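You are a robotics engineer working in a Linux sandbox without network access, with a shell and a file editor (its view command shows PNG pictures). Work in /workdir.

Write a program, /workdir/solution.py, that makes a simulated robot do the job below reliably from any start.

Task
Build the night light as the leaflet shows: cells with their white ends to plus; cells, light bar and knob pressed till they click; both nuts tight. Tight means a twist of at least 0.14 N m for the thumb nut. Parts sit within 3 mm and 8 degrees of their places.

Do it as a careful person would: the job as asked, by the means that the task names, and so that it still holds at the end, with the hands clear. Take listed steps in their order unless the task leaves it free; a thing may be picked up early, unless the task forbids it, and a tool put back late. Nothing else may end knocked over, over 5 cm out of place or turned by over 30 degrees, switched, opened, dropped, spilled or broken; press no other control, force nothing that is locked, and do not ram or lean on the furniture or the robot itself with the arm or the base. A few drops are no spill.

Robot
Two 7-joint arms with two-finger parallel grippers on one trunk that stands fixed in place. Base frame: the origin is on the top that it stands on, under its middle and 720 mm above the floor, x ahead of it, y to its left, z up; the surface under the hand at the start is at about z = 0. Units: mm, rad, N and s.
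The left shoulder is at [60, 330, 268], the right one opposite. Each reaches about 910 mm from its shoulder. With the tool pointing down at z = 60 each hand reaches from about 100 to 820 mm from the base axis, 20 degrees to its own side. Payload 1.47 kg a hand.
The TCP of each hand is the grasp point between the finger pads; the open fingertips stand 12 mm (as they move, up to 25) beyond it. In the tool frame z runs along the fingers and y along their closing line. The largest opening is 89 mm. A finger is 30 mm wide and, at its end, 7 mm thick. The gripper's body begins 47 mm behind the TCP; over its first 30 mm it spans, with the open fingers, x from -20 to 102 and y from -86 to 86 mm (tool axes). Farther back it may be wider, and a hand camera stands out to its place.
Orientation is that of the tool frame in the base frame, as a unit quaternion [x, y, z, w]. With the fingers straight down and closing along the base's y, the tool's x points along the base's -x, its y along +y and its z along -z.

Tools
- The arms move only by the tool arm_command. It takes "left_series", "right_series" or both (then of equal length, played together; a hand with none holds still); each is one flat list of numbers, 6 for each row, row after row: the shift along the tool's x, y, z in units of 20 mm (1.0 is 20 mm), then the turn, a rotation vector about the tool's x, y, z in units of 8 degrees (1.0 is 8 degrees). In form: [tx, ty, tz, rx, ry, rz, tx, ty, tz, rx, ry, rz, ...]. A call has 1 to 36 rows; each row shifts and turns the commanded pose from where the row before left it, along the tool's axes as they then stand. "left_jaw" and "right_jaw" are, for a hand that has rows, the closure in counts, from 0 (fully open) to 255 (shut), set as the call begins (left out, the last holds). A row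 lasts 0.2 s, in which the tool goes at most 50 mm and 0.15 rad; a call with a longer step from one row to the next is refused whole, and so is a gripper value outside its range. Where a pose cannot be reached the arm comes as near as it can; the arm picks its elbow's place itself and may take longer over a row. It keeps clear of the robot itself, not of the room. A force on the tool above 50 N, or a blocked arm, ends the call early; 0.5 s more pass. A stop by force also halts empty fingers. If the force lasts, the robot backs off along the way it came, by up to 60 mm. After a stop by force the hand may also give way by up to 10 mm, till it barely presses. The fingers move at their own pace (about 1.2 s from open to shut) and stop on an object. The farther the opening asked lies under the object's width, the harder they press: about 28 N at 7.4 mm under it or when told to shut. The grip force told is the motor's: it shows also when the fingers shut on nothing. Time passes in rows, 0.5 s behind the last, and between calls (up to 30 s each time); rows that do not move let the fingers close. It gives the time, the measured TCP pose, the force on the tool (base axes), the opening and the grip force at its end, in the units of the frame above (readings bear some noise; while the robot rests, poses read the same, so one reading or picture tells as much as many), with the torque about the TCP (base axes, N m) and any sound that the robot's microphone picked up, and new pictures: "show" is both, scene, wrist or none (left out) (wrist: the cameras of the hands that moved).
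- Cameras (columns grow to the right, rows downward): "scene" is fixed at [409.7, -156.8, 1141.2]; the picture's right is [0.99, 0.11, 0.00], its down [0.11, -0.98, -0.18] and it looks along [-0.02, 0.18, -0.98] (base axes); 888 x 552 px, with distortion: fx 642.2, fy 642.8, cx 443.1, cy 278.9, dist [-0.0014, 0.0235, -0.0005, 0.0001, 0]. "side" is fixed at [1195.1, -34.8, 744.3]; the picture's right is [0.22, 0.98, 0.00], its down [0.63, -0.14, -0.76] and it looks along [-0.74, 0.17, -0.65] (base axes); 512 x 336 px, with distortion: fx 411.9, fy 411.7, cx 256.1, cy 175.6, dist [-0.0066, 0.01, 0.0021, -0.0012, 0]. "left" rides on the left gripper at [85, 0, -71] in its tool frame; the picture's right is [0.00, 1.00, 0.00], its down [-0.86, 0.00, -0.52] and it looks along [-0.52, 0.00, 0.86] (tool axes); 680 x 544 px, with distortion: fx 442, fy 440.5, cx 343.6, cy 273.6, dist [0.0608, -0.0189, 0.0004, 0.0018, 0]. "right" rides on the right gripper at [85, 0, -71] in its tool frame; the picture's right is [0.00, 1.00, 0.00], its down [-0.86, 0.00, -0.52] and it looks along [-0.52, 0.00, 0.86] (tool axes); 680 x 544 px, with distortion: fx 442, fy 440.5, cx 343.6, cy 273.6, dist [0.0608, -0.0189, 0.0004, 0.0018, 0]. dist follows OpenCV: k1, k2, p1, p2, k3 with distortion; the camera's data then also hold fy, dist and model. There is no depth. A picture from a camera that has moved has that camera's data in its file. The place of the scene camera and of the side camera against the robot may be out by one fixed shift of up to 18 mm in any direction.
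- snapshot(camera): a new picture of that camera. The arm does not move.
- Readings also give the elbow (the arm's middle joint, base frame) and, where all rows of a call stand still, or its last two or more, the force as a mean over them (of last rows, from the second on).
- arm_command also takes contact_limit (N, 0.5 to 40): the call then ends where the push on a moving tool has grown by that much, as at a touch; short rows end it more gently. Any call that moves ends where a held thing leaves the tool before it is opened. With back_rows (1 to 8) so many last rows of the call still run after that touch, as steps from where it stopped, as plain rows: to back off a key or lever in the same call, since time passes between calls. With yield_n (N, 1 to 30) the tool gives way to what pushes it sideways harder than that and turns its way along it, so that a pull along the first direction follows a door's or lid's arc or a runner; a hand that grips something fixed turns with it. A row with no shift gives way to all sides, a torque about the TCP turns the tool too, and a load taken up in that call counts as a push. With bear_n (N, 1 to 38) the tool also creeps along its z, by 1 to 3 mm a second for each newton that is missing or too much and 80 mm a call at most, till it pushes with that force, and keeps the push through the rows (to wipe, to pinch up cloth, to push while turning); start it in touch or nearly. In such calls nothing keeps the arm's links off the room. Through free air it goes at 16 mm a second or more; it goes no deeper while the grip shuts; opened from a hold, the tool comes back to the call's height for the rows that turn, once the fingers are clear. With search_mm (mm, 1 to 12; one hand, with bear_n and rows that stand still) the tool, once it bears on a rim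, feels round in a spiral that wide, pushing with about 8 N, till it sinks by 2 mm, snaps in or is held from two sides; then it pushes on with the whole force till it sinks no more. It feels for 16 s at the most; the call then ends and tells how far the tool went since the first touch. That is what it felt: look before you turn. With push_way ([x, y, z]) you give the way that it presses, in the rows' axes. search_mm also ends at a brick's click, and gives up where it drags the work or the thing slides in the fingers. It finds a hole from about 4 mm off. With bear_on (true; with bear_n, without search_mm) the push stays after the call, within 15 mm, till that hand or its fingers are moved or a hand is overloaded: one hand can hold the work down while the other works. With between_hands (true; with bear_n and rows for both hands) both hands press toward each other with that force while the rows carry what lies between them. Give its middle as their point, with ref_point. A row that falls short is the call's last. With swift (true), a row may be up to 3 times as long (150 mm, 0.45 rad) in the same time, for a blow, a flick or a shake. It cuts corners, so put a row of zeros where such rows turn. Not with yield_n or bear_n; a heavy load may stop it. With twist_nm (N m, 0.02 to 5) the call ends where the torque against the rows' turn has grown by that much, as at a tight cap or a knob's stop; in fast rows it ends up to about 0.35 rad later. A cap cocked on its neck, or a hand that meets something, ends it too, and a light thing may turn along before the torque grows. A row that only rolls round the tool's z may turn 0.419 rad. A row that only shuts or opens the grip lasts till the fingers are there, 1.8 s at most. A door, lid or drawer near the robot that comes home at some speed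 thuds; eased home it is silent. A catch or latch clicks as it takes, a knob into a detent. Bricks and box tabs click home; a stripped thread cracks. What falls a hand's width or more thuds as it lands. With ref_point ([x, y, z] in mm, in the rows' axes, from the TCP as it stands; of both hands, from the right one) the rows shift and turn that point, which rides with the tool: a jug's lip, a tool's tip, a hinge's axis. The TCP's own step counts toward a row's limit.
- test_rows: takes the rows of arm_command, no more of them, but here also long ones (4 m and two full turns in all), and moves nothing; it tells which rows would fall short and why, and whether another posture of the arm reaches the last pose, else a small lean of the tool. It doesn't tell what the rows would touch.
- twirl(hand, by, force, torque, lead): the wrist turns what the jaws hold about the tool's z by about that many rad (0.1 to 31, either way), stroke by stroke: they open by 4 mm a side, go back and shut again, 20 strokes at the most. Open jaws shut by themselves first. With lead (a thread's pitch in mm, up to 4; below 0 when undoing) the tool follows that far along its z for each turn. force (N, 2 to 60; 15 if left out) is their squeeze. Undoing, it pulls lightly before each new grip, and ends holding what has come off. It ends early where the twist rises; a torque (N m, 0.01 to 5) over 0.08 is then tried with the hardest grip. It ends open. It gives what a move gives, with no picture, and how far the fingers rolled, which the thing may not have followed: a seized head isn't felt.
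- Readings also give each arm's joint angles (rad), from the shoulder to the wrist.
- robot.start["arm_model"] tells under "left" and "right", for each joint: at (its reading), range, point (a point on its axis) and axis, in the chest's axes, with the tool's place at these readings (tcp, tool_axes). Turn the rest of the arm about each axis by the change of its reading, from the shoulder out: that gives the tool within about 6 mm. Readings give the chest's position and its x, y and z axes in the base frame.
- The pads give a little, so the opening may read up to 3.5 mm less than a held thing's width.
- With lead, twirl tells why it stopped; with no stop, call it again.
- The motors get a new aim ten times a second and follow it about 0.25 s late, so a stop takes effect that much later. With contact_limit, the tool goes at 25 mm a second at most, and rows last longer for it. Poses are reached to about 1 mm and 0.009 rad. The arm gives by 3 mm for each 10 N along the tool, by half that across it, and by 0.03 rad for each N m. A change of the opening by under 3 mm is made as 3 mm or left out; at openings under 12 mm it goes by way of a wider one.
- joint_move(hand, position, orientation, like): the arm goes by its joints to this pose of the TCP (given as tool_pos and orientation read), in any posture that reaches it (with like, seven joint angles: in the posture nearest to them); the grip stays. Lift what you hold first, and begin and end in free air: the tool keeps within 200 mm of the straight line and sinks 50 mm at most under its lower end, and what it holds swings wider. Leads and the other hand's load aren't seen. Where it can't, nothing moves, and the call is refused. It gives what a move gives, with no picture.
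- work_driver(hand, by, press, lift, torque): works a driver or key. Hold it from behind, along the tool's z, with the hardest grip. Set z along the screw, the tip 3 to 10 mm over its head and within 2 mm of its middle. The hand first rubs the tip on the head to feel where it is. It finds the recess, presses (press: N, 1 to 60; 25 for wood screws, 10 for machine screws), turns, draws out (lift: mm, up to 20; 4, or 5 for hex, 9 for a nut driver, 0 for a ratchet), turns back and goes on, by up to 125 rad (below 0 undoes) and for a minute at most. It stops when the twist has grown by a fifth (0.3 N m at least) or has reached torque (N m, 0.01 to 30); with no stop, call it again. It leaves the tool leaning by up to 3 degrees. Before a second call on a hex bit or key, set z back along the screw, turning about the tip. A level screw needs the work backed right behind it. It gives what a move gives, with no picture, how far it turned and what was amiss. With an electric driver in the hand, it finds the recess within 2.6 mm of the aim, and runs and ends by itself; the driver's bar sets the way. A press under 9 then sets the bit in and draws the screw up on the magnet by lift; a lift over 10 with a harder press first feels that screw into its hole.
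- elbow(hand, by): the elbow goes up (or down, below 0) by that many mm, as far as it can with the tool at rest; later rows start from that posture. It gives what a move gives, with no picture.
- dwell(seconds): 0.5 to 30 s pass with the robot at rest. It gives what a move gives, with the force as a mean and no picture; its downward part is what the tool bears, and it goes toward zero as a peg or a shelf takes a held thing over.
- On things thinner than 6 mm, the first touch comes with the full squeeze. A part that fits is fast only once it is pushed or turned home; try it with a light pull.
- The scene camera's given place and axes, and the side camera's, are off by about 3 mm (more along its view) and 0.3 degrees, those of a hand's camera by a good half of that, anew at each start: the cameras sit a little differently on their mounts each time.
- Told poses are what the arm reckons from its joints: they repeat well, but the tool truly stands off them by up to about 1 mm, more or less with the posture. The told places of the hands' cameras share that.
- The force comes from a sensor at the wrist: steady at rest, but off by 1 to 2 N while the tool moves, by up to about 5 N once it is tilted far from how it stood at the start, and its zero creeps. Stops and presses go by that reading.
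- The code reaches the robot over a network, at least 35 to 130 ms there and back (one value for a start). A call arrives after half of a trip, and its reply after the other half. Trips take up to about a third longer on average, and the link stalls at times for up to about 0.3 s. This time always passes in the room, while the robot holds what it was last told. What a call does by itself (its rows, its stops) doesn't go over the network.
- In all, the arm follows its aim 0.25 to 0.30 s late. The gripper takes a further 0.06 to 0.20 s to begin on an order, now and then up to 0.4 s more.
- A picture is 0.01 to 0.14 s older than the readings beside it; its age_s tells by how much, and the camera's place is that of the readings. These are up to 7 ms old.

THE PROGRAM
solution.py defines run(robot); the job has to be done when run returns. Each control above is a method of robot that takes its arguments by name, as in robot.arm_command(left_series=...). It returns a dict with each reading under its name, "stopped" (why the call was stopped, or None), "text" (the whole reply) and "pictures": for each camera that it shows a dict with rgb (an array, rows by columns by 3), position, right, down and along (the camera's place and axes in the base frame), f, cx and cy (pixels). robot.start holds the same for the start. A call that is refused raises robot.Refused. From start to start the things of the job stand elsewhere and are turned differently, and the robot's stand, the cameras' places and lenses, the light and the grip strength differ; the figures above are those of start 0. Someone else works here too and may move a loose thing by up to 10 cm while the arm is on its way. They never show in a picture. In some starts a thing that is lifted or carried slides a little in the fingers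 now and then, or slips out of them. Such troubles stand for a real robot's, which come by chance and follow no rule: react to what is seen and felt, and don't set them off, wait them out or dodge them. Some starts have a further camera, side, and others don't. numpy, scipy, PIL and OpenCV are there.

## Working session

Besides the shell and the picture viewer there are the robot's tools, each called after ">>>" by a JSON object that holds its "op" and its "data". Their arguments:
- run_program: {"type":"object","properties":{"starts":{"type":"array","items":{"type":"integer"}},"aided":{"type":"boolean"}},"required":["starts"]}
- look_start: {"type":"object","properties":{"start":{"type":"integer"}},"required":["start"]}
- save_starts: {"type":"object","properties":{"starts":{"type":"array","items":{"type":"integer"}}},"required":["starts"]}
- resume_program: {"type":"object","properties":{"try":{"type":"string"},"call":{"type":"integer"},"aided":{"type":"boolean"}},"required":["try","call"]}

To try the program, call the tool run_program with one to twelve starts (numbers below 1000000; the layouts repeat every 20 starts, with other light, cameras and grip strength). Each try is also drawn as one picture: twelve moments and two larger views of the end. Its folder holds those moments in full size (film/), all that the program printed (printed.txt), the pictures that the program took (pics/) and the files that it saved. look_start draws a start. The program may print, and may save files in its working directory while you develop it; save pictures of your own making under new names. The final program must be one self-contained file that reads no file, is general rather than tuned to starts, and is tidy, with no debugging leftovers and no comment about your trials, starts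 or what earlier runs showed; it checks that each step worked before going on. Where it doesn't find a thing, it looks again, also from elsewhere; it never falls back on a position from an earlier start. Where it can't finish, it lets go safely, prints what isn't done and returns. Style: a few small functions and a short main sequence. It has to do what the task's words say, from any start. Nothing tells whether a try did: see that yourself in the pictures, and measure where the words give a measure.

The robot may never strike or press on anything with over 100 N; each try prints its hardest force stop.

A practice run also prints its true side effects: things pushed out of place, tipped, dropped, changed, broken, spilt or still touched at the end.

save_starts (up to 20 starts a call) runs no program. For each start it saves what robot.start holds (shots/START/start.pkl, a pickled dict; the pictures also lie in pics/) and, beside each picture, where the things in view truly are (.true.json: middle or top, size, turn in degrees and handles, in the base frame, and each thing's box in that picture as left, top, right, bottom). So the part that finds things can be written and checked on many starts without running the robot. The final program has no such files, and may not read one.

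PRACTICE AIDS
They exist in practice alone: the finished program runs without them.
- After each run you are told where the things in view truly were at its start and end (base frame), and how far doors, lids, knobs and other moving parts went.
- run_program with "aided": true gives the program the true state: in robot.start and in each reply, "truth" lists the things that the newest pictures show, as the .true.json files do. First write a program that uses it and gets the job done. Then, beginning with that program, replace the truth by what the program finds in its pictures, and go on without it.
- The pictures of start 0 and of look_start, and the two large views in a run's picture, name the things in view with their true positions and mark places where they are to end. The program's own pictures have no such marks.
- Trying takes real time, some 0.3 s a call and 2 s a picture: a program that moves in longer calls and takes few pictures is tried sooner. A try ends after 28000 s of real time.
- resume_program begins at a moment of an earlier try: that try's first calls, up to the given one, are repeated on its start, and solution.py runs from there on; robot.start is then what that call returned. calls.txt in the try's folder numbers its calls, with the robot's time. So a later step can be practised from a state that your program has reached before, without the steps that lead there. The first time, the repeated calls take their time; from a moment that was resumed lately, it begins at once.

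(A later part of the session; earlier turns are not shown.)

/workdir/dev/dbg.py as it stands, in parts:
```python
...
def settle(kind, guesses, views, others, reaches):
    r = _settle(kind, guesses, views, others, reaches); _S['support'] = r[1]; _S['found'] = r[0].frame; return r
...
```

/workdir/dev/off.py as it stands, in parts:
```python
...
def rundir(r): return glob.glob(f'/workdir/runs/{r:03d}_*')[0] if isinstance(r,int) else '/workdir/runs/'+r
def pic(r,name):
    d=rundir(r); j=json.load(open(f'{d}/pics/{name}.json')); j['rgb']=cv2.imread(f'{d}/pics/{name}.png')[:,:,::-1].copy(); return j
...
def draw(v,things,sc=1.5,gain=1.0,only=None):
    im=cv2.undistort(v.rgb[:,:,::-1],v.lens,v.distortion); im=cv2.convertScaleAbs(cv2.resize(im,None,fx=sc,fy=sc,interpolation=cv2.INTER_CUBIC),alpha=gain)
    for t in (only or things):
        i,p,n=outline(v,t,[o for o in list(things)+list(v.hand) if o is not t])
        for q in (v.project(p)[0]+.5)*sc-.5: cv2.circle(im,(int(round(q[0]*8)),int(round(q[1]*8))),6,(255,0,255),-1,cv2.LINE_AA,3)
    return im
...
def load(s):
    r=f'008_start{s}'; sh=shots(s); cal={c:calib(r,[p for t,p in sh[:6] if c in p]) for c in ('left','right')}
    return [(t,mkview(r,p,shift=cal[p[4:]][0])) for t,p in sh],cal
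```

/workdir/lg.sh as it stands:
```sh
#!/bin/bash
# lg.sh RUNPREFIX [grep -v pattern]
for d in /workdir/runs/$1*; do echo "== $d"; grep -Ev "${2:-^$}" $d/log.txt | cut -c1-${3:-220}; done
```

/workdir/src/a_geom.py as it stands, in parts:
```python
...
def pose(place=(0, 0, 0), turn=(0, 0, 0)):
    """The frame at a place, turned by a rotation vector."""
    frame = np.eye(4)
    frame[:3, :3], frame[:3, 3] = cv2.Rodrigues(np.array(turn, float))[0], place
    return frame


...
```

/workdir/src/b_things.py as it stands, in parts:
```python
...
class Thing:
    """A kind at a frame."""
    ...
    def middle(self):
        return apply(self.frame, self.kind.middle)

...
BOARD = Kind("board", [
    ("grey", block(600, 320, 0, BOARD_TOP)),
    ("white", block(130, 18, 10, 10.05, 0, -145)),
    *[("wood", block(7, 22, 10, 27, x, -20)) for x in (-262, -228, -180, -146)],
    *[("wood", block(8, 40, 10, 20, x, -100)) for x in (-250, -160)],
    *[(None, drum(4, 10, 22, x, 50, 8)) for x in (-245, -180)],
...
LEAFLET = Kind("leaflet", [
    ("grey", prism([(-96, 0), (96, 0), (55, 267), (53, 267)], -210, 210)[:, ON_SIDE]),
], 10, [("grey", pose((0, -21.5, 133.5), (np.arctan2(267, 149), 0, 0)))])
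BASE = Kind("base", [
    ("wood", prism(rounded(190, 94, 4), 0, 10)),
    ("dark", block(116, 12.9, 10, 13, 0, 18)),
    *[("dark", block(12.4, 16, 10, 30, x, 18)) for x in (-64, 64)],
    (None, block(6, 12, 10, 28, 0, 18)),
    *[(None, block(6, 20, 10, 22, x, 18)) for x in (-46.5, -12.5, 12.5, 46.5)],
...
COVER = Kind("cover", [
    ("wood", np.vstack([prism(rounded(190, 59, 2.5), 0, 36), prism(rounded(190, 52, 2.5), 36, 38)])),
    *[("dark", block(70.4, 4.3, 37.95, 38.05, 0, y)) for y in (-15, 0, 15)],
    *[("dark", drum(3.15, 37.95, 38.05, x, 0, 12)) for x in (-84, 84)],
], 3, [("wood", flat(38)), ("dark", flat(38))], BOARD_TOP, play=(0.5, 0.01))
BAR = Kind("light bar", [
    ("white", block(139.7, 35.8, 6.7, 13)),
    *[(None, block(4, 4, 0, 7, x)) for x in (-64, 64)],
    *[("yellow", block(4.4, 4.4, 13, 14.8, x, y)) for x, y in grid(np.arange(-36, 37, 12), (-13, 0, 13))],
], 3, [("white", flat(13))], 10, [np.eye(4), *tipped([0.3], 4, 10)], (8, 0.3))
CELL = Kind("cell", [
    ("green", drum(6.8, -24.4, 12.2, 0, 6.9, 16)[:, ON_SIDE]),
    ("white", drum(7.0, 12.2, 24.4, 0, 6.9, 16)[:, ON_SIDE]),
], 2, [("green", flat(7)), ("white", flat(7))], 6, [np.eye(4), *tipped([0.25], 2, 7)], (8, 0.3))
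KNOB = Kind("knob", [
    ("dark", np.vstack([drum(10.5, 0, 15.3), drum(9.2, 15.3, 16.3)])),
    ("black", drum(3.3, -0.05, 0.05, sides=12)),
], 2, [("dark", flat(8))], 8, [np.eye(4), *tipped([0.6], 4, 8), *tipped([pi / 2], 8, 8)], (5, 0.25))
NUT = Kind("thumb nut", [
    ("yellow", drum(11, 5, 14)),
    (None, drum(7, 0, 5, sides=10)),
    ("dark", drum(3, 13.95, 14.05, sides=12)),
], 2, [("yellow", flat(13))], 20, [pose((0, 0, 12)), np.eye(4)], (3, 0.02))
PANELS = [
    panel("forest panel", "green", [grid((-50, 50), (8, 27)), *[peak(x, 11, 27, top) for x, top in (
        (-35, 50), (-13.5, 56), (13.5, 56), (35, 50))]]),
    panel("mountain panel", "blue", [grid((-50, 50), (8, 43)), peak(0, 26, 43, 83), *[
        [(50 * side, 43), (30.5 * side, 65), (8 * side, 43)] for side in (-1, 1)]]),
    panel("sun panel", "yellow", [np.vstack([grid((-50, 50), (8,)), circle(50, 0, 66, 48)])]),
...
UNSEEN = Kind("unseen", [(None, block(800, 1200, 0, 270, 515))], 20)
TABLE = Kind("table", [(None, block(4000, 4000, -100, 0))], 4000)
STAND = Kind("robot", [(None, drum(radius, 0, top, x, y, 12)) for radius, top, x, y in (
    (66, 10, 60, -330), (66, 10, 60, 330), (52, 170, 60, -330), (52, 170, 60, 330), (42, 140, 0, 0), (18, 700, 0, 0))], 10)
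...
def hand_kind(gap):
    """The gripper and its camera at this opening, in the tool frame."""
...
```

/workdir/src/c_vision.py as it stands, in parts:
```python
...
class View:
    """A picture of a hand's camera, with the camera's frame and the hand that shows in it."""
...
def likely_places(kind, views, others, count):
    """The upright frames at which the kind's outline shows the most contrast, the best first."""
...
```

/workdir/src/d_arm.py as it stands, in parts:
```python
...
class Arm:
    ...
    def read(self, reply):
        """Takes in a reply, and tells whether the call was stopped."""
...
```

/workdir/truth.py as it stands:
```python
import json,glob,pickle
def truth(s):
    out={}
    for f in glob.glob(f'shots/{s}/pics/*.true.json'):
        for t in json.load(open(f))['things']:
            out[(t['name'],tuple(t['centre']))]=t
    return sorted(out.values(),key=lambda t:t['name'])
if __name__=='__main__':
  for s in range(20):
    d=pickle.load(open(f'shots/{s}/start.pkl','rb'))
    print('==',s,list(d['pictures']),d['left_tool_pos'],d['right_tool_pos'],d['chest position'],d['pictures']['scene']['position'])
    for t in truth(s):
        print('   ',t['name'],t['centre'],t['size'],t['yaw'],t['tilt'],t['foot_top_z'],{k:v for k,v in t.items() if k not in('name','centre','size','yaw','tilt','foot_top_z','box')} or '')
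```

```bash
cd /workdir; ls runs/011_start19 | head; ./lg.sh 011_start19 'push|reach err' 200 | head -70; cat dev/fake.py
```

```text
calls.txt
film
film.png
log.txt
pics
printed.txt
solution.py
views.pkl
== /workdir/runs/011_start19
#3 8s    go l [260 470 420] q [0.6 -1.0 -0.5 2.0 -0.4 2.0 0.7] links 37
#4 13s    go r [230 -130 430] q [1.3 -0.9 0.0 2.3 -0.5 1.6 1.3] links 45
#6 15s    go r [520 -150 380] q [0.8 -0.3 -0.3 2.1 -0.4 0.9 0.7] links 45
#7 16s calibrate [1.69 -0.36 -2.58] 0.81
#9 19s    go r [260 -470 420] q [0.6 -1.0 -0.5 2.0 -0.4 2.0 0.7] links 37
#11 23s    go l [230 130 430] q [1.3 -0.9 0.0 2.3 -0.5 1.6 1.3] links 45
#13 26s    go l [520 150 380] q [0.8 -0.3 -0.3 2.1 -0.4 0.9 0.7] links 45
#14 27s calibrate [2.00 0.15 -0.51] 0.75
#14 27s search board 0.37 [489.9 100.1 13.3] yaw 90.1 lean 0.0 | true [490.0, 100.0, 14.0] yaw 90.0 tilt 0 d [-0.1 0.1 -0.7]
#14 27s search leaflet 0.45 [192.1 41.7 133.5] yaw 86.4 lean 0.0 | true [190.0, 43.0, 133.0] yaw 86.0 tilt 0 d [2.1 -1.3 0.5]
#14 27s search base 0.60 [520.8 100.5 39.2] yaw 90.1 lean 0.0 | true [520.0, 100.0, 39.0] yaw 90.0 tilt 0 d [0.8 0.5 0.2]
#14 27s search cover 0.77 [382.8 75.4 29.0] yaw 67.1 lean 0.3 | true [382.0, 75.0, 29.0] yaw 67.0 tilt 0 d [0.8 0.4 0.0]
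#14 27s search forest panel 0.68 [581.3 308.6 38.0] yaw -90.0 lean 0.8 | true [580.0, 305.0, 38.0] yaw 90.0 tilt 0 d [1.3 3.6 -0.0]
#14 27s search mountain panel 0.51 [495.7 303.7 51.5] yaw 90.1 lean 0.1 | true [495.0, 305.0, 52.0] yaw 90.0 tilt 0 d [0.7 -1.3 -0.5]
#14 27s search sun panel 0.78 [409.6 305.0 68.0] yaw -90.0 lean 1.4 | true [408.0, 305.0, 68.0] yaw 90.0 tilt 1 d [1.6 0.0 -0.0]
#14 27s search light bar 0.71 [585.2 -151.3 22.5] yaw 155.0 lean 3.1 | true [584.0, -152.0, 20.0] yaw -25.0 tilt 3 d [1.2 0.7 2.5]
#14 27s search thumb nut 0.58 [441.4 -144.5 29.5] yaw -1.4 lean 0.0 | true [440.0, -145.0, 29.0] yaw 90.0 tilt 0 d [1.4 0.5 0.5]
#14 27s search thumb nut 0.58 [441.4 -79.6 29.1] yaw 0.2 lean 0.0 | true [440.0, -80.0, 29.0] yaw 90.0 tilt 0 d [1.4 0.4 0.1]
#14 27s search cell 0.77 [357.6 -121.9 17.1] yaw 80.9 lean 2.1 | true [356.0, -122.0, 17.0] yaw 80.0 tilt 167 d [1.6 0.1 0.1]
#14 27s search cell 0.71 [536.9 -237.2 7.7] yaw -0.9 lean 3.8 | true [536.0, -238.0, 7.0] yaw -1.0 tilt 0 d [0.9 0.8 0.7]
#14 27s search knob 0.86 [640.9 -55.3 17.9] yaw 1.4 lean 0.2 | true [640.0, -56.0, 18.0] yaw -38.0 tilt 0 d [0.9 0.7 -0.1]
#15 40s    go l [569 100 190] q [0.4 0.3 0.0 1.7 0.0 1.1 0.4] links 45
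#17 43s    go l [521 52 190] q [0.5 0.3 0.0 1.8 -0.0 1.1 -1.0] links 45
#18 44s   refit base n2 0.64 [519.8 100.2 38.9] yaw 90.0 lean 0.0 | true [520.0, 100.0, 39.0] yaw 90.0 tilt 0 d [-0.2 0.2 -0.1]
#18 44s   refit board n2 0.58 [489.7 100.9 13.1] yaw 90.0 lean 0.0 | true [490.0, 100.0, 14.0] yaw 90.0 tilt 0 d [-0.3 0.9 -0.9]
#20 46s    go l [358 -128 97] q [1.0 0.4 0.0 1.9 -0.0 0.8 -0.6] links 45
#22 50s    go l [363 -122 97] q [1.0 0.4 0.0 1.9 -0.0 0.8 1.0] links 45
#23 51s   refit cell n2 0.76 [356.6 -121.7 17.2] yaw 80.2 lean 2.4 | true [356.0, -122.0, 17.0] yaw 80.0 tilt 167 d [0.6 0.3 0.2]
#23 51s   refit board n2 0.61 [490.8 101.6 13.0] yaw 90.0 lean 0.0 | true [490.0, 100.0, 14.0] yaw 90.0 tilt 0 d [0.8 1.6 -1.0]
#23 51s plan cell direct 0.4 left gap 27 grip [-0.0 -0.0 28.7] z [0.00 0.00 -1.00] tool z [0.00 0.01 -1.00]
#23 51s plan cell detour 0.2 left gap 27 grip [-0.0 -0.0 28.7] z [0.00 0.00 -1.00] tool z [0.00 0.01 -1.00]
#24 54s    go l [357 -122 84] q [1.0 0.4 0.0 1.9 -0.0 0.8 -0.7] links 45
#28 61s    touch False l [356.4 -122.2 38.6] gap 26.4 F [0.1 0.0 0.4] Mz 0.0
#31 66s picked cell last look 0.79 [356.4 -121.6 17.2] yaw 80.3 lean 0.3 in tool [-0.5 0.0 21.5] gap 14.0
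#34 71s    go l [457 129 95] q [0.6 0.1 -0.1 2.3 0.0 0.7 -1.1] links 45
#35 72s   held 0.68 in tool [-0.3 -0.0 21.5] turn [-0.0 0.4 -0.0] [456.9 129.3 73.9] yaw 90.1 lean 0.5 | true [457.0, 129.0, 74.0] yaw 90.0 tilt 167 d [-0.1 0.3 -0.1]
#35 72s   refit base n1 0.48 [520.0 100.9 38.6] yaw 90.1 lean 0.0 | true [520.0, 100.0, 39.0] yaw 90.0 tilt 0 d [0.0 0.9 -0.4]
#35 72s !!! TROUBLE the base is not where it was
#35 72s END real 82 cpu 13
"""kinematic dry run of the planner on true layouts"""
from off import *
import pickle
KN={'board':BOARD,'leaflet':LEAFLET,'light base':BASE,'cover':COVER,'bar':BAR,'cell':CELL,'knob':KNOB,'nut':NUT,**{k.name:k for k in PANELS}}
def true_things(s):
    out=[]
    for t in truths(s):
        k=[v for n,v in KN.items() if n in t['name']][0]; yaw=np.radians(t['yaw']); F=pose(turn=(0,0,yaw))
        if k is BAR and t['tilt']>20: F=F@pose(turn=(np.radians(t['tilt']),0,0))
        if k is KNOB and t['tilt']>20: F=F@pose(turn=(np.radians(t['tilt']),0,0))
        out.append(Thing(k,moved(F,t['centre']-apply(F,k.middle))))
    return out
class Rb:
    def __init__(s,n): s.start=pickle.load(open(f'/workdir/shots/{n%20}/start.pkl','rb'))
def swing(a,q,g): a.joints=q; a.tool=a.aim=g; N[0]+=1
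def move(a,g,*x,**k):
    q=a.solve(g,a.joints)
    if q is not None: a.joints=q
    a.tool=a.aim=g
N=[0]; Arm.swing=swing; Arm.move=move
def look(a):
    class V: frame=a.tool@CAMERA
    return V
Arm.look=look; Arm.calibrate=lambda a,v:None
def bench_for(s):
    b=Bench(Rb(s))
    for a in b.arms: a.move(raised(a.tool,380-a.tool[2,3]))
    b.park(b.arms[1]); b.survey(); b.things.pop(); b.things+=true_things(s); b.built=b.loose(BASE); b.board=(b.loose(BOARD) or [0])[0]; return b
if __name__=='__main__':
  for s in map(int,sys.argv[1:]):
    b=bench_for(s); out=[]; t0=time.time()
    if not b.built: continue
    b.look_at(b.built[0],b.look_at(b.built[0],[]))
    for kind,ak,place in STEPS:
        try:
            anchor=next(t for t in b.built if t.kind is ak); th=max(b.loose(kind),key=lambda t:t.middle[2]); b.look_at(th,b.look_at(th,[]))
            if kind in (KNOB,NUT): th.frame=levelled(th.frame,kind.middle,2)
            for _ in range(2):
                plan,det=plan_grip(b,th,anchor.frame@pose(place)),plan_grip(b,th); direct=plan.cost<det.cost+5
                if not direct: plan=det
                if not plan.arm: raise Trouble('no grip')
                arm=plan.arm; T=th.frame@plan.take_turn@plan.grip
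                b.travel(arm,T@pose((0,0,-45))); arm.gap=plan.width; arm.held=Thing(kind,inv(plan.grip)); b.things.remove(th); arm.move(raised(T,50))
                out.append(f"{kind.name[:3]}{'' if direct else '>'}:{arm.side[0]}{plan.cost:.0f}"+(f"({plan.gap:.0f}/{plan.grip[0,3]:.0f}/{180-np.degrees(lean_of(T)):.0f})" if plan.cost>2.5 else ''))
                if direct: break
                G=free_spot(b,arm); b.travel(arm,raised(G,35)); F=G@arm.held.frame; out.append(f'[lean {np.degrees(lean_of(F)):.0f}]'); arm.held=None; arm.move(G@pose((0,0,-55)))
                th=Thing(kind,pose((*apply(F,kind.middle)[:2],10),(0,0,np.arctan2(F[1,0],F[0,0])))); b.things.append(th)
            G=anchor.frame@pose(place)@plan.put_turn@plan.grip
            b.travel(arm,raised(G,HANDLING[kind].entry+12)); arm.held=None; arm.move(raised(G,60))
        except Trouble as e: out.append(f'{kind.name[:3]}:**{e}**'); b.things.remove(th) if th in b.things else 0
        for a in b.arms: a.held=None
        th=Thing(kind,anchor.frame@pose(place)); b.things.append(th); b.built.append(th)
    print(s,' '.join(out),f'{time.time()-t0:.0f}s',N[0],flush=True); N[0]=0
```

View /workdir/start0/pics/000_scene.png

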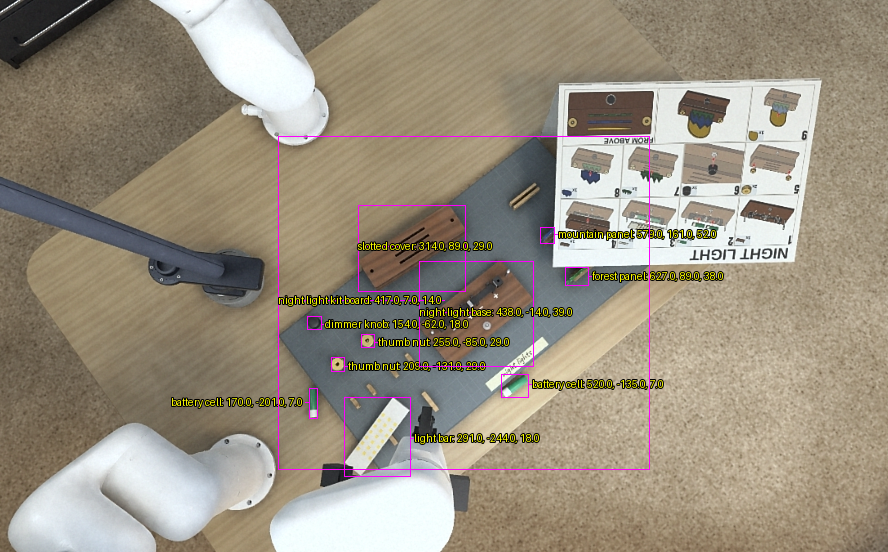

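```bash
cd /workdir && ./lg.sh 011_start13 'push|reach err|search' 220 | tail -32; tail -5 runs/011_start13/calls.txt | cut -c1-400; python truth.py 13 2>/dev/null | head -20
```

```text
    ~~~~^^^^^^^^^^^^^^^^^^^^
  File "solution.py", line 1159, in w
    t = _time.process_time(); r = f(*a, **k); m = after(r, *a, **k)
                                  ~^^^^^^^^^
  File "solution.py", line 938, in pick
    bench.travel(arm, thing.frame @ plan.take_turn @ plan.grip @ pose((0, 0, -45)))
    ~~~~~~~~~~~~^^^^^^^^^^^^^^^^^^^^^^^^^^^^^^^^^^^^^^^^^^^^^^^^^^^^^^^^^^^^^^^^^^^
  File "solution.py", line 757, in travel
    self.follow(arm, goal)
    ~~~~~~~~~~~^^^^^^^^^^^
  File "solution.py", line 1159, in w
    t = _time.process_time(); r = f(*a, **k); m = after(r, *a, **k)
                                  ~^^^^^^^^^
  File "solution.py", line 746, in follow
    arm.swing(steps[-1], goal)
    ~~~~~~~~~^^^^^^^^^^^^^^^^^
  File "solution.py", line 611, in swing
    if self.read(self.robot.joint_move(hand=self.side, position=goal[:3, 3].tolist(), orientation=orientation,
                 ~~~~~~~~~~~~~~~~~~~~~^^^^^^^^^^^^^^^^^^^^^^^^^^^^^^^^^^^^^^^^^^^^^^^^^^^^^^^^^^^^^^^^^^^^^^^^
                                       like=joints.tolist())):
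                                       ^^^^^^^^^^^^^^^^^^^^^
  File "solution.py", line 1148, in call
    try: r = getattr(s.r, name)(**k)
             ~~~~~~~~~~~~~~~~~~^^^^^
           ~~~~~~~~~~~~^^
Refused: it found no way there; nothing moved

#84 136s END real 187 cpu 18
79 131.4 s joint_move
80 132.2 s joint_move
81 133.0 s arm_command
82 135.6 s joint_move
83 136.4 s arm_command
== 0 ['scene', 'right', 'left', 'side'] [390.4, 556.1, 315.5] [380.1, -264.1, 325.7] [0.0, -0.2, 268.1] [ 409.7 -156.8 1141.2]
    battery cell [170.0, -201.0, 7.0] [49.0, 14.0, 14.0] -79.0 0 [0.0, 14.0] 
    battery cell [520.0, -135.0, 7.0] [49.0, 14.0, 14.0] -138.0 18 [-2.0, 16.0] 
    dimmer knob [154.0, -62.0, 18.0] [22.0, 21.0, 16.0] 86.0 0 [10.0, 26.0] 
    forest panel [627.0, 89.0, 38.0] [100.0, 4.0, 56.0] 46.0 1 [10.0, 66.0] 
    light bar [291.0, -244.0, 18.0] [140.0, 36.0, 14.0] -121.0 10 [-2.0, 37.0] 
    mountain panel [579.0, 161.0, 52.0] [100.0, 4.0, 83.0] 45.0 0 [10.0, 94.0] 
    night light base [438.0, -14.0, 39.0] [190.0, 94.0, 58.0] 45.0 0 [10.0, 68.0] 
    night light kit board [417.0, 7.0, 14.0] [600.0, 320.0, 27.0] 45.0 0 [0.0, 27.0] 
    slotted cover [314.0, 89.0, 29.0] [190.0, 58.0, 38.0] 39.0 0 [10.0, 48.0] 
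    sun panel [641.0, 285.0, 8.0] [100.0, 4.0, 116.0] 71.0 90 [0.0, 16.0] 
    thumb nut [209.0, -131.0, 29.0] [22.0, 21.0, 14.0] 45.0 0 [22.0, 36.0] 
    thumb nut [255.0, -85.0, 29.0] [22.0, 21.0, 14.0] 45.0 0 [22.0, 36.0] 
== 1 ['scene', 'right', 'left', 'side'] [418.9, 196.9, 258.5] [376.2, -109.5, 340.2] [-0.1, 0.0, 268.0] [1047.2  610.3  394. ]
    battery cell [477.0, -242.0, 7.0] [49.0, 14.0, 14.0] 126.0 18 [-2.0, 16.0] 
    battery cell [529.0, -143.0, 17.0] [49.0, 14.0, 14.0] 178.0 0 [10.0, 24.0] 
    dimmer knob [331.0, -103.0, 18.0] [22.0, 21.0, 16.0] 8.0 0 [10.0, 26.0] 
    forest panel [580.0, 305.0, 38.0] [100.0, 4.0, 56.0] 90.0 0 [10.0, 66.0] 
    light bar [551.0, -51.0, 21.0] [140.0, 36.0, 14.0] 162.0 1 [13.0, 29.0] 
    mountain panel [495.0, 305.0, 52.0] [100.0, 4.0, 83.0] 90.0 0 [10.0, 94.0] 
```

View /workdir/runs/011_start13/film.png

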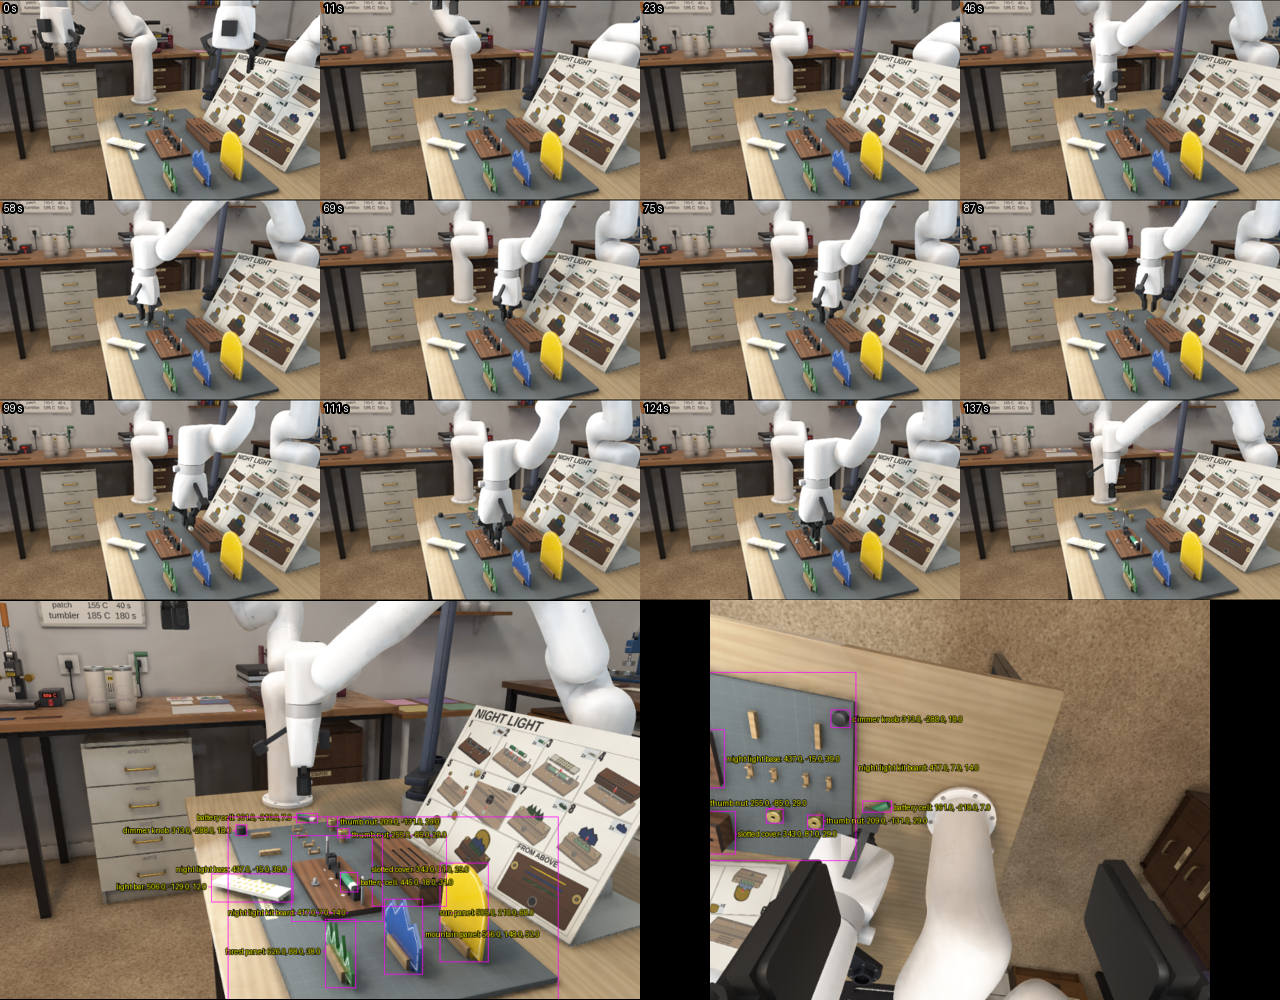

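```bash
cd /workdir && grep -v '^ ' runs/011_start13/log.txt | grep -v 'push\|reach err\|search' | tail -18 | cut -c1-200; cat > dev/r1.py <<'E'
from off import *
import pickle
vs=pickle.load(open('/workdir/runs/011_start13/views.pkl','rb'))
for v in vs[-2:]: print(v['call'],v['side'],v['tool'].round(2))
st=pickle.load(open('/workdir/shots/13/start.pkl','rb'))
print(st['arm_model']['right'])
E
python dev/r1.py
```

```text
#61 103s   refit base n2 0.61 [437.3 -15.1 38.1] yaw 45.2 lean 0.0 | true [438.0, -14.0, 39.0] yaw 45.0 tilt 0 d [-0.7 -1.1 -0.9]
#66 110s     >> stopped in row 7 (left hand): the force on the tool changed by as much as was asked; the commanded pose now lies on the row's line, as far along as the tool got
#66 110s    touch True l [445.9 18.2 57.9] gap 14.1 F [0.2 0.2 0.5] Mz 0.02
#72 119s     >> stopped in row 8 (left hand): the force on the tool changed by as much as was asked; the commanded pose now lies on the row's line, as far along as the tool got
#72 119s    touch True l [445.5 17.8 67.0] gap 0.0 F [-0.1 0.0 -0.1] Mz 0.0
#75 124s     >> heard: snap
#78 130s === DONE cell (3 cpu)
#80 132s    go l [167 -215 86] q [1.4 0.5 0.0 1.9 -0.0 0.8 1.9] links 45
#82 136s    go l [165 -223 86] q [1.3 0.5 0.0 1.8 -0.0 0.8 0.4] links 45
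#83 136s   refit cell n2 0.85 [160.7 -218.0 6.7] yaw 79.5 lean 7.1 | true [161.0, -218.0, 7.0] yaw 79.0 tilt 0 d [-0.3 -0.0 -0.3]
#83 136s   refit board n2 0.45 [416.8 7.6 13.0] yaw 45.3 lean 0.0 | true [417.0, 7.0, 14.0] yaw 45.0 tilt 0 d [-0.2 0.6 -1.0]
#83 136s plan cell direct 0.8 left gap 27 grip [-0.0 -0.0 28.7] z [0.00 0.00 -1.00] tool z [0.00 0.01 -1.00]
#83 136s plan cell detour 0.4 left gap 27 grip [-0.0 -0.0 28.7] z [0.00 0.00 -1.00] tool z [0.00 0.01 -1.00]
#84 136s REFUSED joint_move it found no way there; nothing moved
#84 136s Traceback (most recent call last):
Refused: it found no way there; nothing moved

#84 136s END real 187 cpu 18
81 left [[   0.87    0.5     0.    166.6 ]
 [   0.5    -0.87    0.   -215.2 ]
 [   0.      0.     -1.     86.3 ]
 [   0.      0.      0.      1.  ]]
83 left [[   0.5    -0.87    0.    164.4 ]
 [  -0.87   -0.5     0.   -223.  ]
 [  -0.     -0.     -1.     86.2 ]
 [   0.      0.      0.      1.  ]]
{'at': [1.81218, -0.63146, -1.45927, 1.80275, -0.63321, 1.44775, -2.6714], 'range': [[-3.05433, 3.05433], [-2.02458, 2.05949], [-3.05433, 3.05433], [-0.05236, 3.15905], [-3.05433, 3.05433], [-1.65806, 3.10669], [-3.05433, 3.05433]], 'point': [[60.0, -330.0, 0.0], [60.0, -330.0, 0.0], [101.4, -497.9, 236.5], [150.9, -480.9, 240.0], [481.7, -364.9, 260.4], [481.7, -364.9, 260.4], [549.7, -330.7, 163.4]], 'axis': [[0.0, 0.0, 1.0], [-0.971, -0.2391, 0.0], [0.1411, -0.5732, 0.8072], [-0.2998, 0.7523, 0.5867], [0.8858, 0.4479, -0.1217], [-0.4513, 0.8923, -0.0009], [0.0013, -0.0004, -1.0]], 'slides': [False, False, False, False, False, False, False], 'tcp': [549.9, -330.7, 13.6], 'tool_axes': [[-1.0, 0.0019, -0.0013], [0.0019, 1.0, -0.0004], [0.0013, -0.0004, -1.0]]}
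```

```bash
cd /workdir && grep -i -B2 -A6 'twirl\|rolled' runs/007_start26/printed.txt | cut -c1-260 | head -60; grep -n -i twirl runs/007_start26/solution.py runs/007_start26/calls.txt
```

```text
(no output)
```

```bash
cd /workdir && grep -il twirl runs/*/calls.txt; grep -i -B2 -A5 'twirl\|rolled' runs/006_start6/printed.txt | cut -c1-300 | head -60; grep -n -i twirl runs/006_start6/solution.py runs/006_start6/calls.txt
```

```text
runs/006_start6/calls.txt
  94.4 r go err [ 0.2 -0.4  4. ] [505.2  15.6  94.3] gap 22.0 gf 27.6 F [ 0.3 -0.3  0.7] M [0.0, 0.05, 0.0] stopped in row 12 (right hand): the force on the tool changed by as much as was asked; the commanded pose now lies on the row's line, as far along as the tool got
  95.8 r go err [0.4 0.7 2.1] [505.2  15.6  94.3] gap 22.0 gf 28.2 F [0.7 0.  3.5] M [-0.04, 0.1, 0.0] 
 158.2 r twirl [504.3  14.8  92.6] gap 32.9 gf 0.0 F [ 0.4 -0.4  0. ] M [0.05, 0.07, 0.0] fingers rolled: 18.326 | strokes: 7
clock: 158.2
left_tool_pos: [400.0, 519.4, 340.4]
left_orientation: [-0.001, 1.0, -0.001, 0.0]
left_ft_force: [0.2, -0.3, -0.2]
left_mean force: [0.2, -0.29, -0.22]
--
chest position: [0.0, 0.1, 268.0]
chest axes: [[1.0, 0.0, 0.0], [0.0, 1.0, 0.0], [0.0, 0.0, 1.0]]
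fingers rolled: 18.326
strokes: 7
 218.9 r twirl [504.2  14.3  91.4] gap 33.9 gf 0.1 F [ 0.5 -0.4  0.3] M [0.07, 0.08, -0.01] fingers rolled: 15.708 | strokes: 6

 262.2 r twirl [507.   15.   92.1] gap 32.9 gf 0.1 F [ 0.6 -0.1  0.2] M [0.0, 0.11, 0.0] fingers rolled: 4.939 | strokes: 5 | stopped: the twist at the wrist rose to the torque asked for

 263.4 r go err [-0.2 -0.1  0. ] [506.8  14.9 122.1] gap 32.9 gf 0.1 F [0.5 0.  0. ] M [0.0, 0.08, -0.01] 
 265.0 r go err [ 0.3 -0.8 -0.2] [505.3  15.2 160.1] gap 32.9 gf 0.1 F [ 0.7 -0.1  0.1] M [0.01, 0.11, 0.0] 
[('thumb nut', [440.0, -145.0, 29.0], 90.0, 0, [22.0, 36.0]), ('thumb nut', [513.0, 11.0, 65.0], 25.0, 0, [58.0, 72.0]), ('night light base', [597.0, 30.0, 39.0], 25.0, 0, [10.0, 68.0])]
runs/006_start6/solution.py:93:        r=robot.twirl(hand='right',by=25,lead=0.8,torque=0.2); R.take(r); R.log('twirl'); print(r['text'] if k==0 else '')
runs/006_start6/calls.txt:61:61 158.2 s twirl
runs/006_start6/calls.txt:62:62 218.9 s twirl
runs/006_start6/calls.txt:63:63 262.2 s twirl
```

```bash
cd /workdir && cat >> dev/off.py <<'E'
import pickle
KINDS={k.name:k for k in (BOARD,LEAFLET,BASE,COVER,BAR,CELL,KNOB,NUT,*PANELS,TABLE,STAND,UNSEEN)}
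def rviews(r):
    out=[]
    for d in pickle.load(open(rundir(r)+'/views.pkl','rb')):
        fs=glob.glob(rundir(r)+f"/pics/{d['call']:03d}_{d['side']}.png")
        hand=[Thing(hand_kind(round(d['gap'])),d['tool'])]+([Thing(KINDS[d['held'][0]],d['tool']@d['held'][1])] if d['held'] else [])
        v=View(pic(r,f"{d['call']:03d}_{d['side']}"),d['frame'],hand); v.d=d; v.call=d['call']; v.things=[Thing(KINDS[n],F) for n,F in d['things'] if n in KINDS and n!='unseen']; out.append(v)
    for v in out:
        w=[w for w in out if w.d['side']==v.d['side']]
        if len(w)>2 and w.index(v)<2: v.frame=v.d['tool']@inv(w[-1].d['tool'])@w[-1].frame
    return out
def sheet_of(ims,cols,name='v/a.png'):
    h=max(i.shape[0] for i in ims); w=max(i.shape[1] for i in ims); ims=[cv2.copyMakeBorder(i,0,h-i.shape[0],0,w-i.shape[1],0) for i in ims]
    ims+=[np.zeros_like(ims[0])]*(-len(ims)%cols); cv2.imwrite('/workdir/'+name,np.vstack([np.hstack(ims[i:i+cols]) for i in range(0,len(ims),cols)]))
E
ls runs/011_start13/pics | head -20; cat > dev/r1.py <<'E'
from off import *
vs=rviews('011_start13')
T=vs[4].things
K=Thing(KNOB,pose((313,-288,10)))
sheet_of([draw(v,T+[K],1) for v in vs[:4]],2)
print([ (t.kind.name,t.middle.round()) for t in T])
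o=[t for t in T if t.kind is not KNOB]
for p in likely_places(KNOB,vs[:4],o,10): print(p[:3,3])
print(settle(KNOB,[K.frame],vs[:4],o,(4,2,2,1))[1])
E
python dev/r1.py
```

```text
000_left.json
000_left.png
000_right.json
000_right.png
000_scene.json
000_scene.png
000_side.json
000_side.png
009_right.json
009_right.png
012_right.json
012_right.png
018_left.json
018_left.png
020_left.json
020_left.png
023_left.json
023_left.png
025_left.json
025_left.pngTraceback (most recent call last):
  File "/workdir/dev/r1.py", line 2, in <module>
    vs=rviews('011_start13')
  File "/workdir/dev/off.py", line 46, in rviews
    v=View(pic(r,f"{d['call']:03d}_{d['side']}"),d['frame'],hand); v.d=d; v.call=d['call']; v.things=[Thing(KINDS[n],F) for n,F in d['things'] if n in KINDS and n!='unseen']; out.append(v)
           ~~~^^^^^^^^^^^^^^^^^^^^^^^^^^^^^^^^^^
  File "/workdir/dev/off.py", line 10, in pic
    d=rundir(r); j=json.load(open(f'{d}/pics/{name}.json')); j['rgb']=cv2.imread(f'{d}/pics/{name}.png')[:,:,::-1].copy(); return j
                             ~~~~^^^^^^^^^^^^^^^^^^^^^^^^^
FileNotFoundError: [Errno 2] No such file or directory: '/workdir/runs/011_start13/pics/007_right.json'
```

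View /workdir/v/a.png

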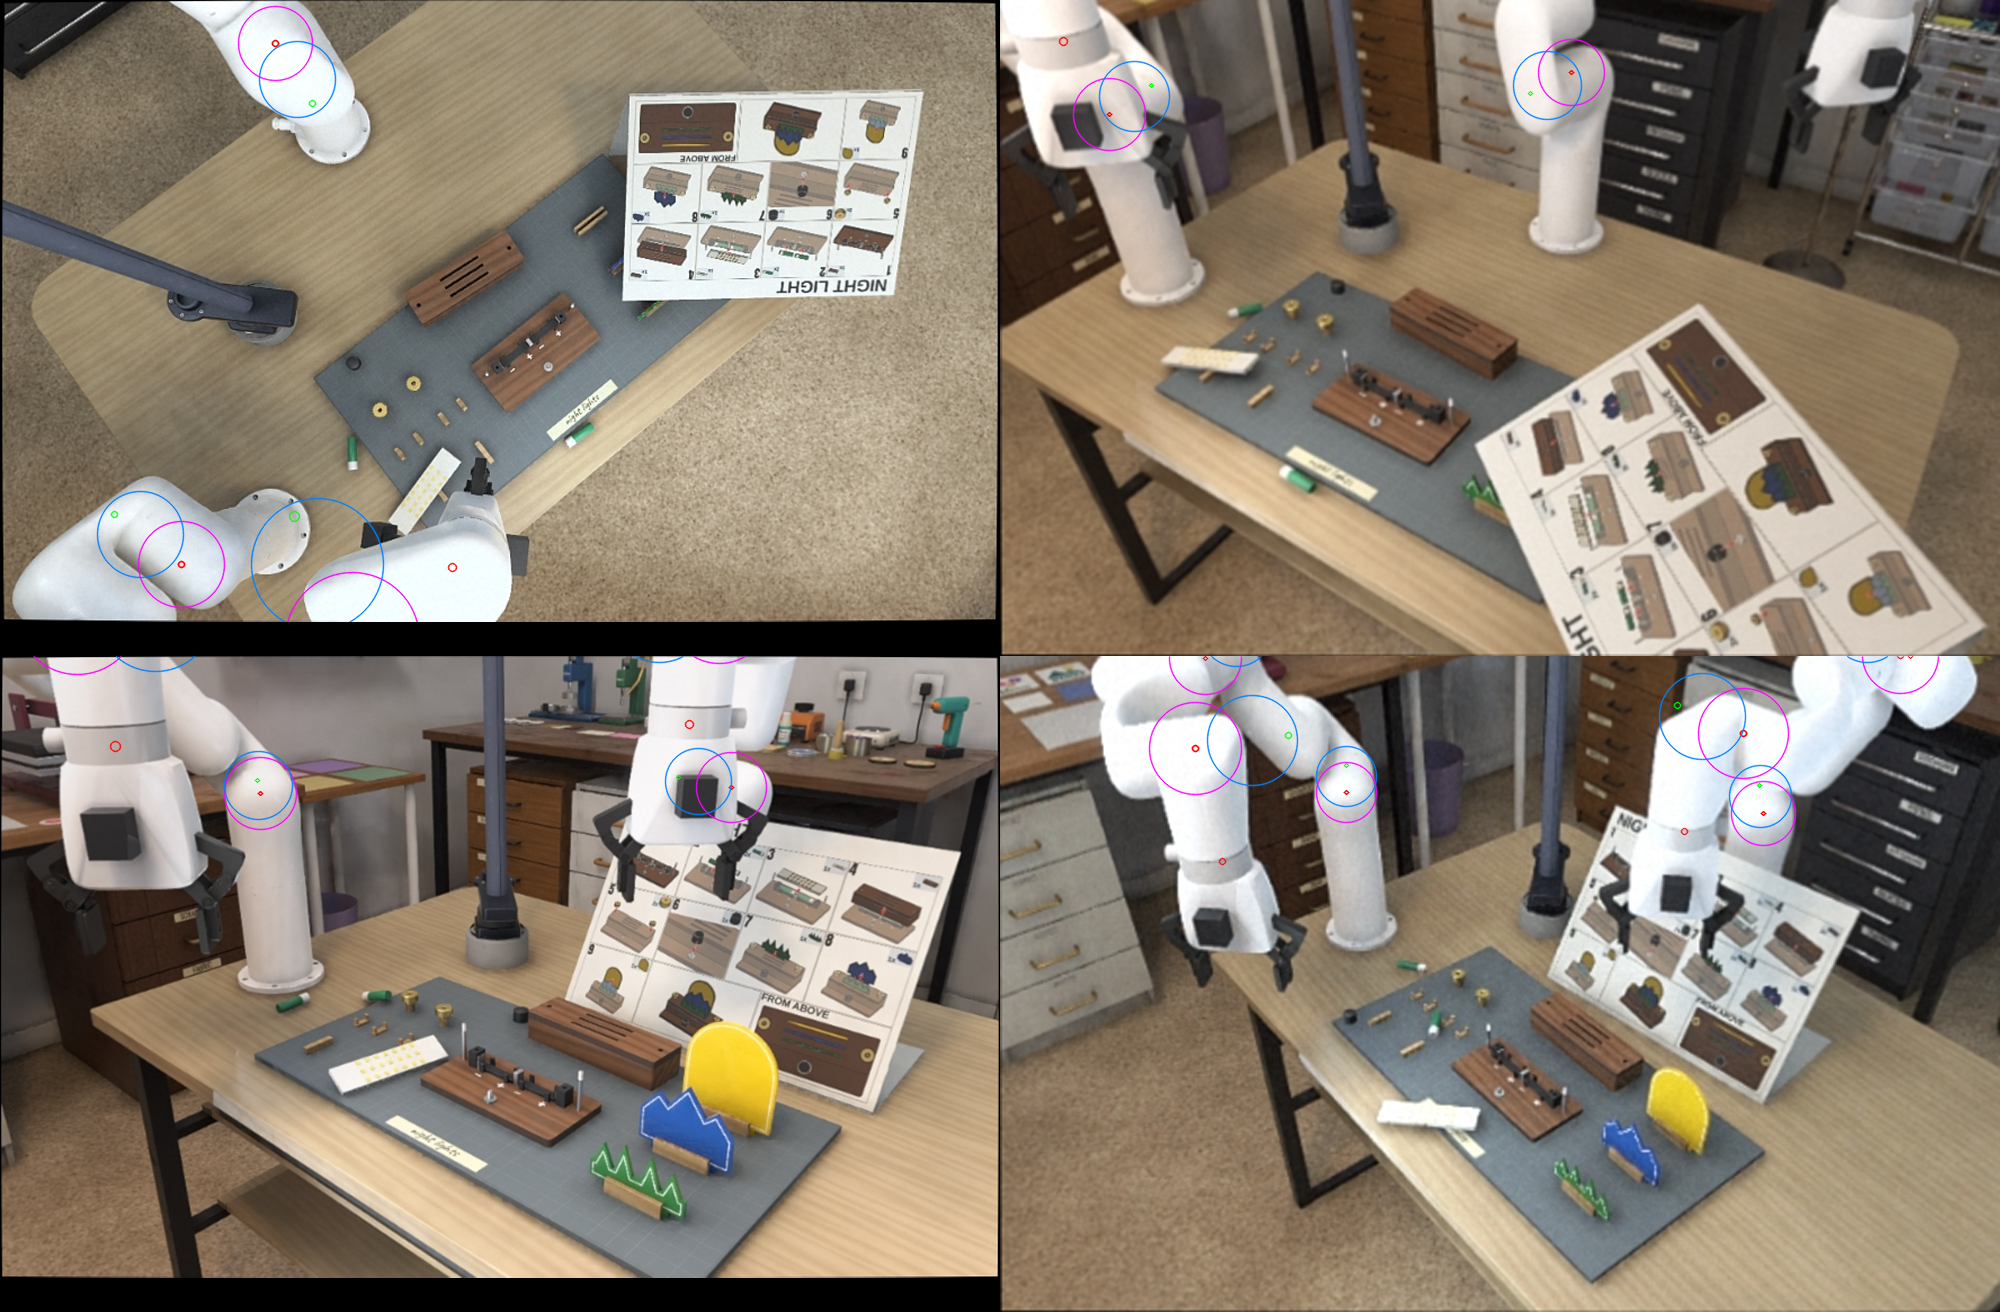

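```bash
cd /workdir && python - <<'E'
s=open('dev/off.py').read()
s=s.replace("""    for d in pickle.load(open(rundir(r)+'/views.pkl','rb')):
        fs=glob.glob(rundir(r)+f"/pics/{d['call']:03d}_{d['side']}.png")
""","""    names=sorted((f.split('/')[-1][:-4] for f in glob.glob(rundir(r)+'/pics/*.png') if '/000_' not in f),key=lambda n:int(n.split('_')[0]))
    for d,name in zip(pickle.load(open(rundir(r)+'/views.pkl','rb')),names):
""").replace("""pic(r,f"{d['call']:03d}_{d['side']}")""","pic(r,name)")
open('dev/off.py','w').write(s)
E
python dev/r1.py
```

```text
[('table', array([  0.,   0., -50.])), ('robot', array([ 42.,   0., 350.])), ('board', array([417.,   8.,  13.])), ('leaflet', array([218., 235., 134.])), ('base', array([438., -14.,  39.])), ('cover', array([343.,  82.,  29.])), ('forest panel', array([626.,  90.,  38.])), ('mountain panel', array([566., 149.,  52.])), ('sun panel', array([504., 210.,  68.])), ('light bar', array([ 506., -128.,   14.])), ('thumb nut', array([255., -85.,  29.])), ('thumb nut', array([ 209., -131.,   29.])), ('cell', array([ 317., -152.,   16.])), ('cell', array([ 162., -218.,    7.])), ('knob', array([ 299., -143.,   21.]))]
[512. -52.   0.]
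[ 300. -142.    0.]
[ 478. -154.    0.]
[ 326. -142.    0.]
[538. -98.   0.]
[ 160. -230.    0.]
[520. -54.   0.]
[ 478. -164.    0.]
[532. -54.   0.]
[ 304. -284.    0.]
0.7889132837132279
```

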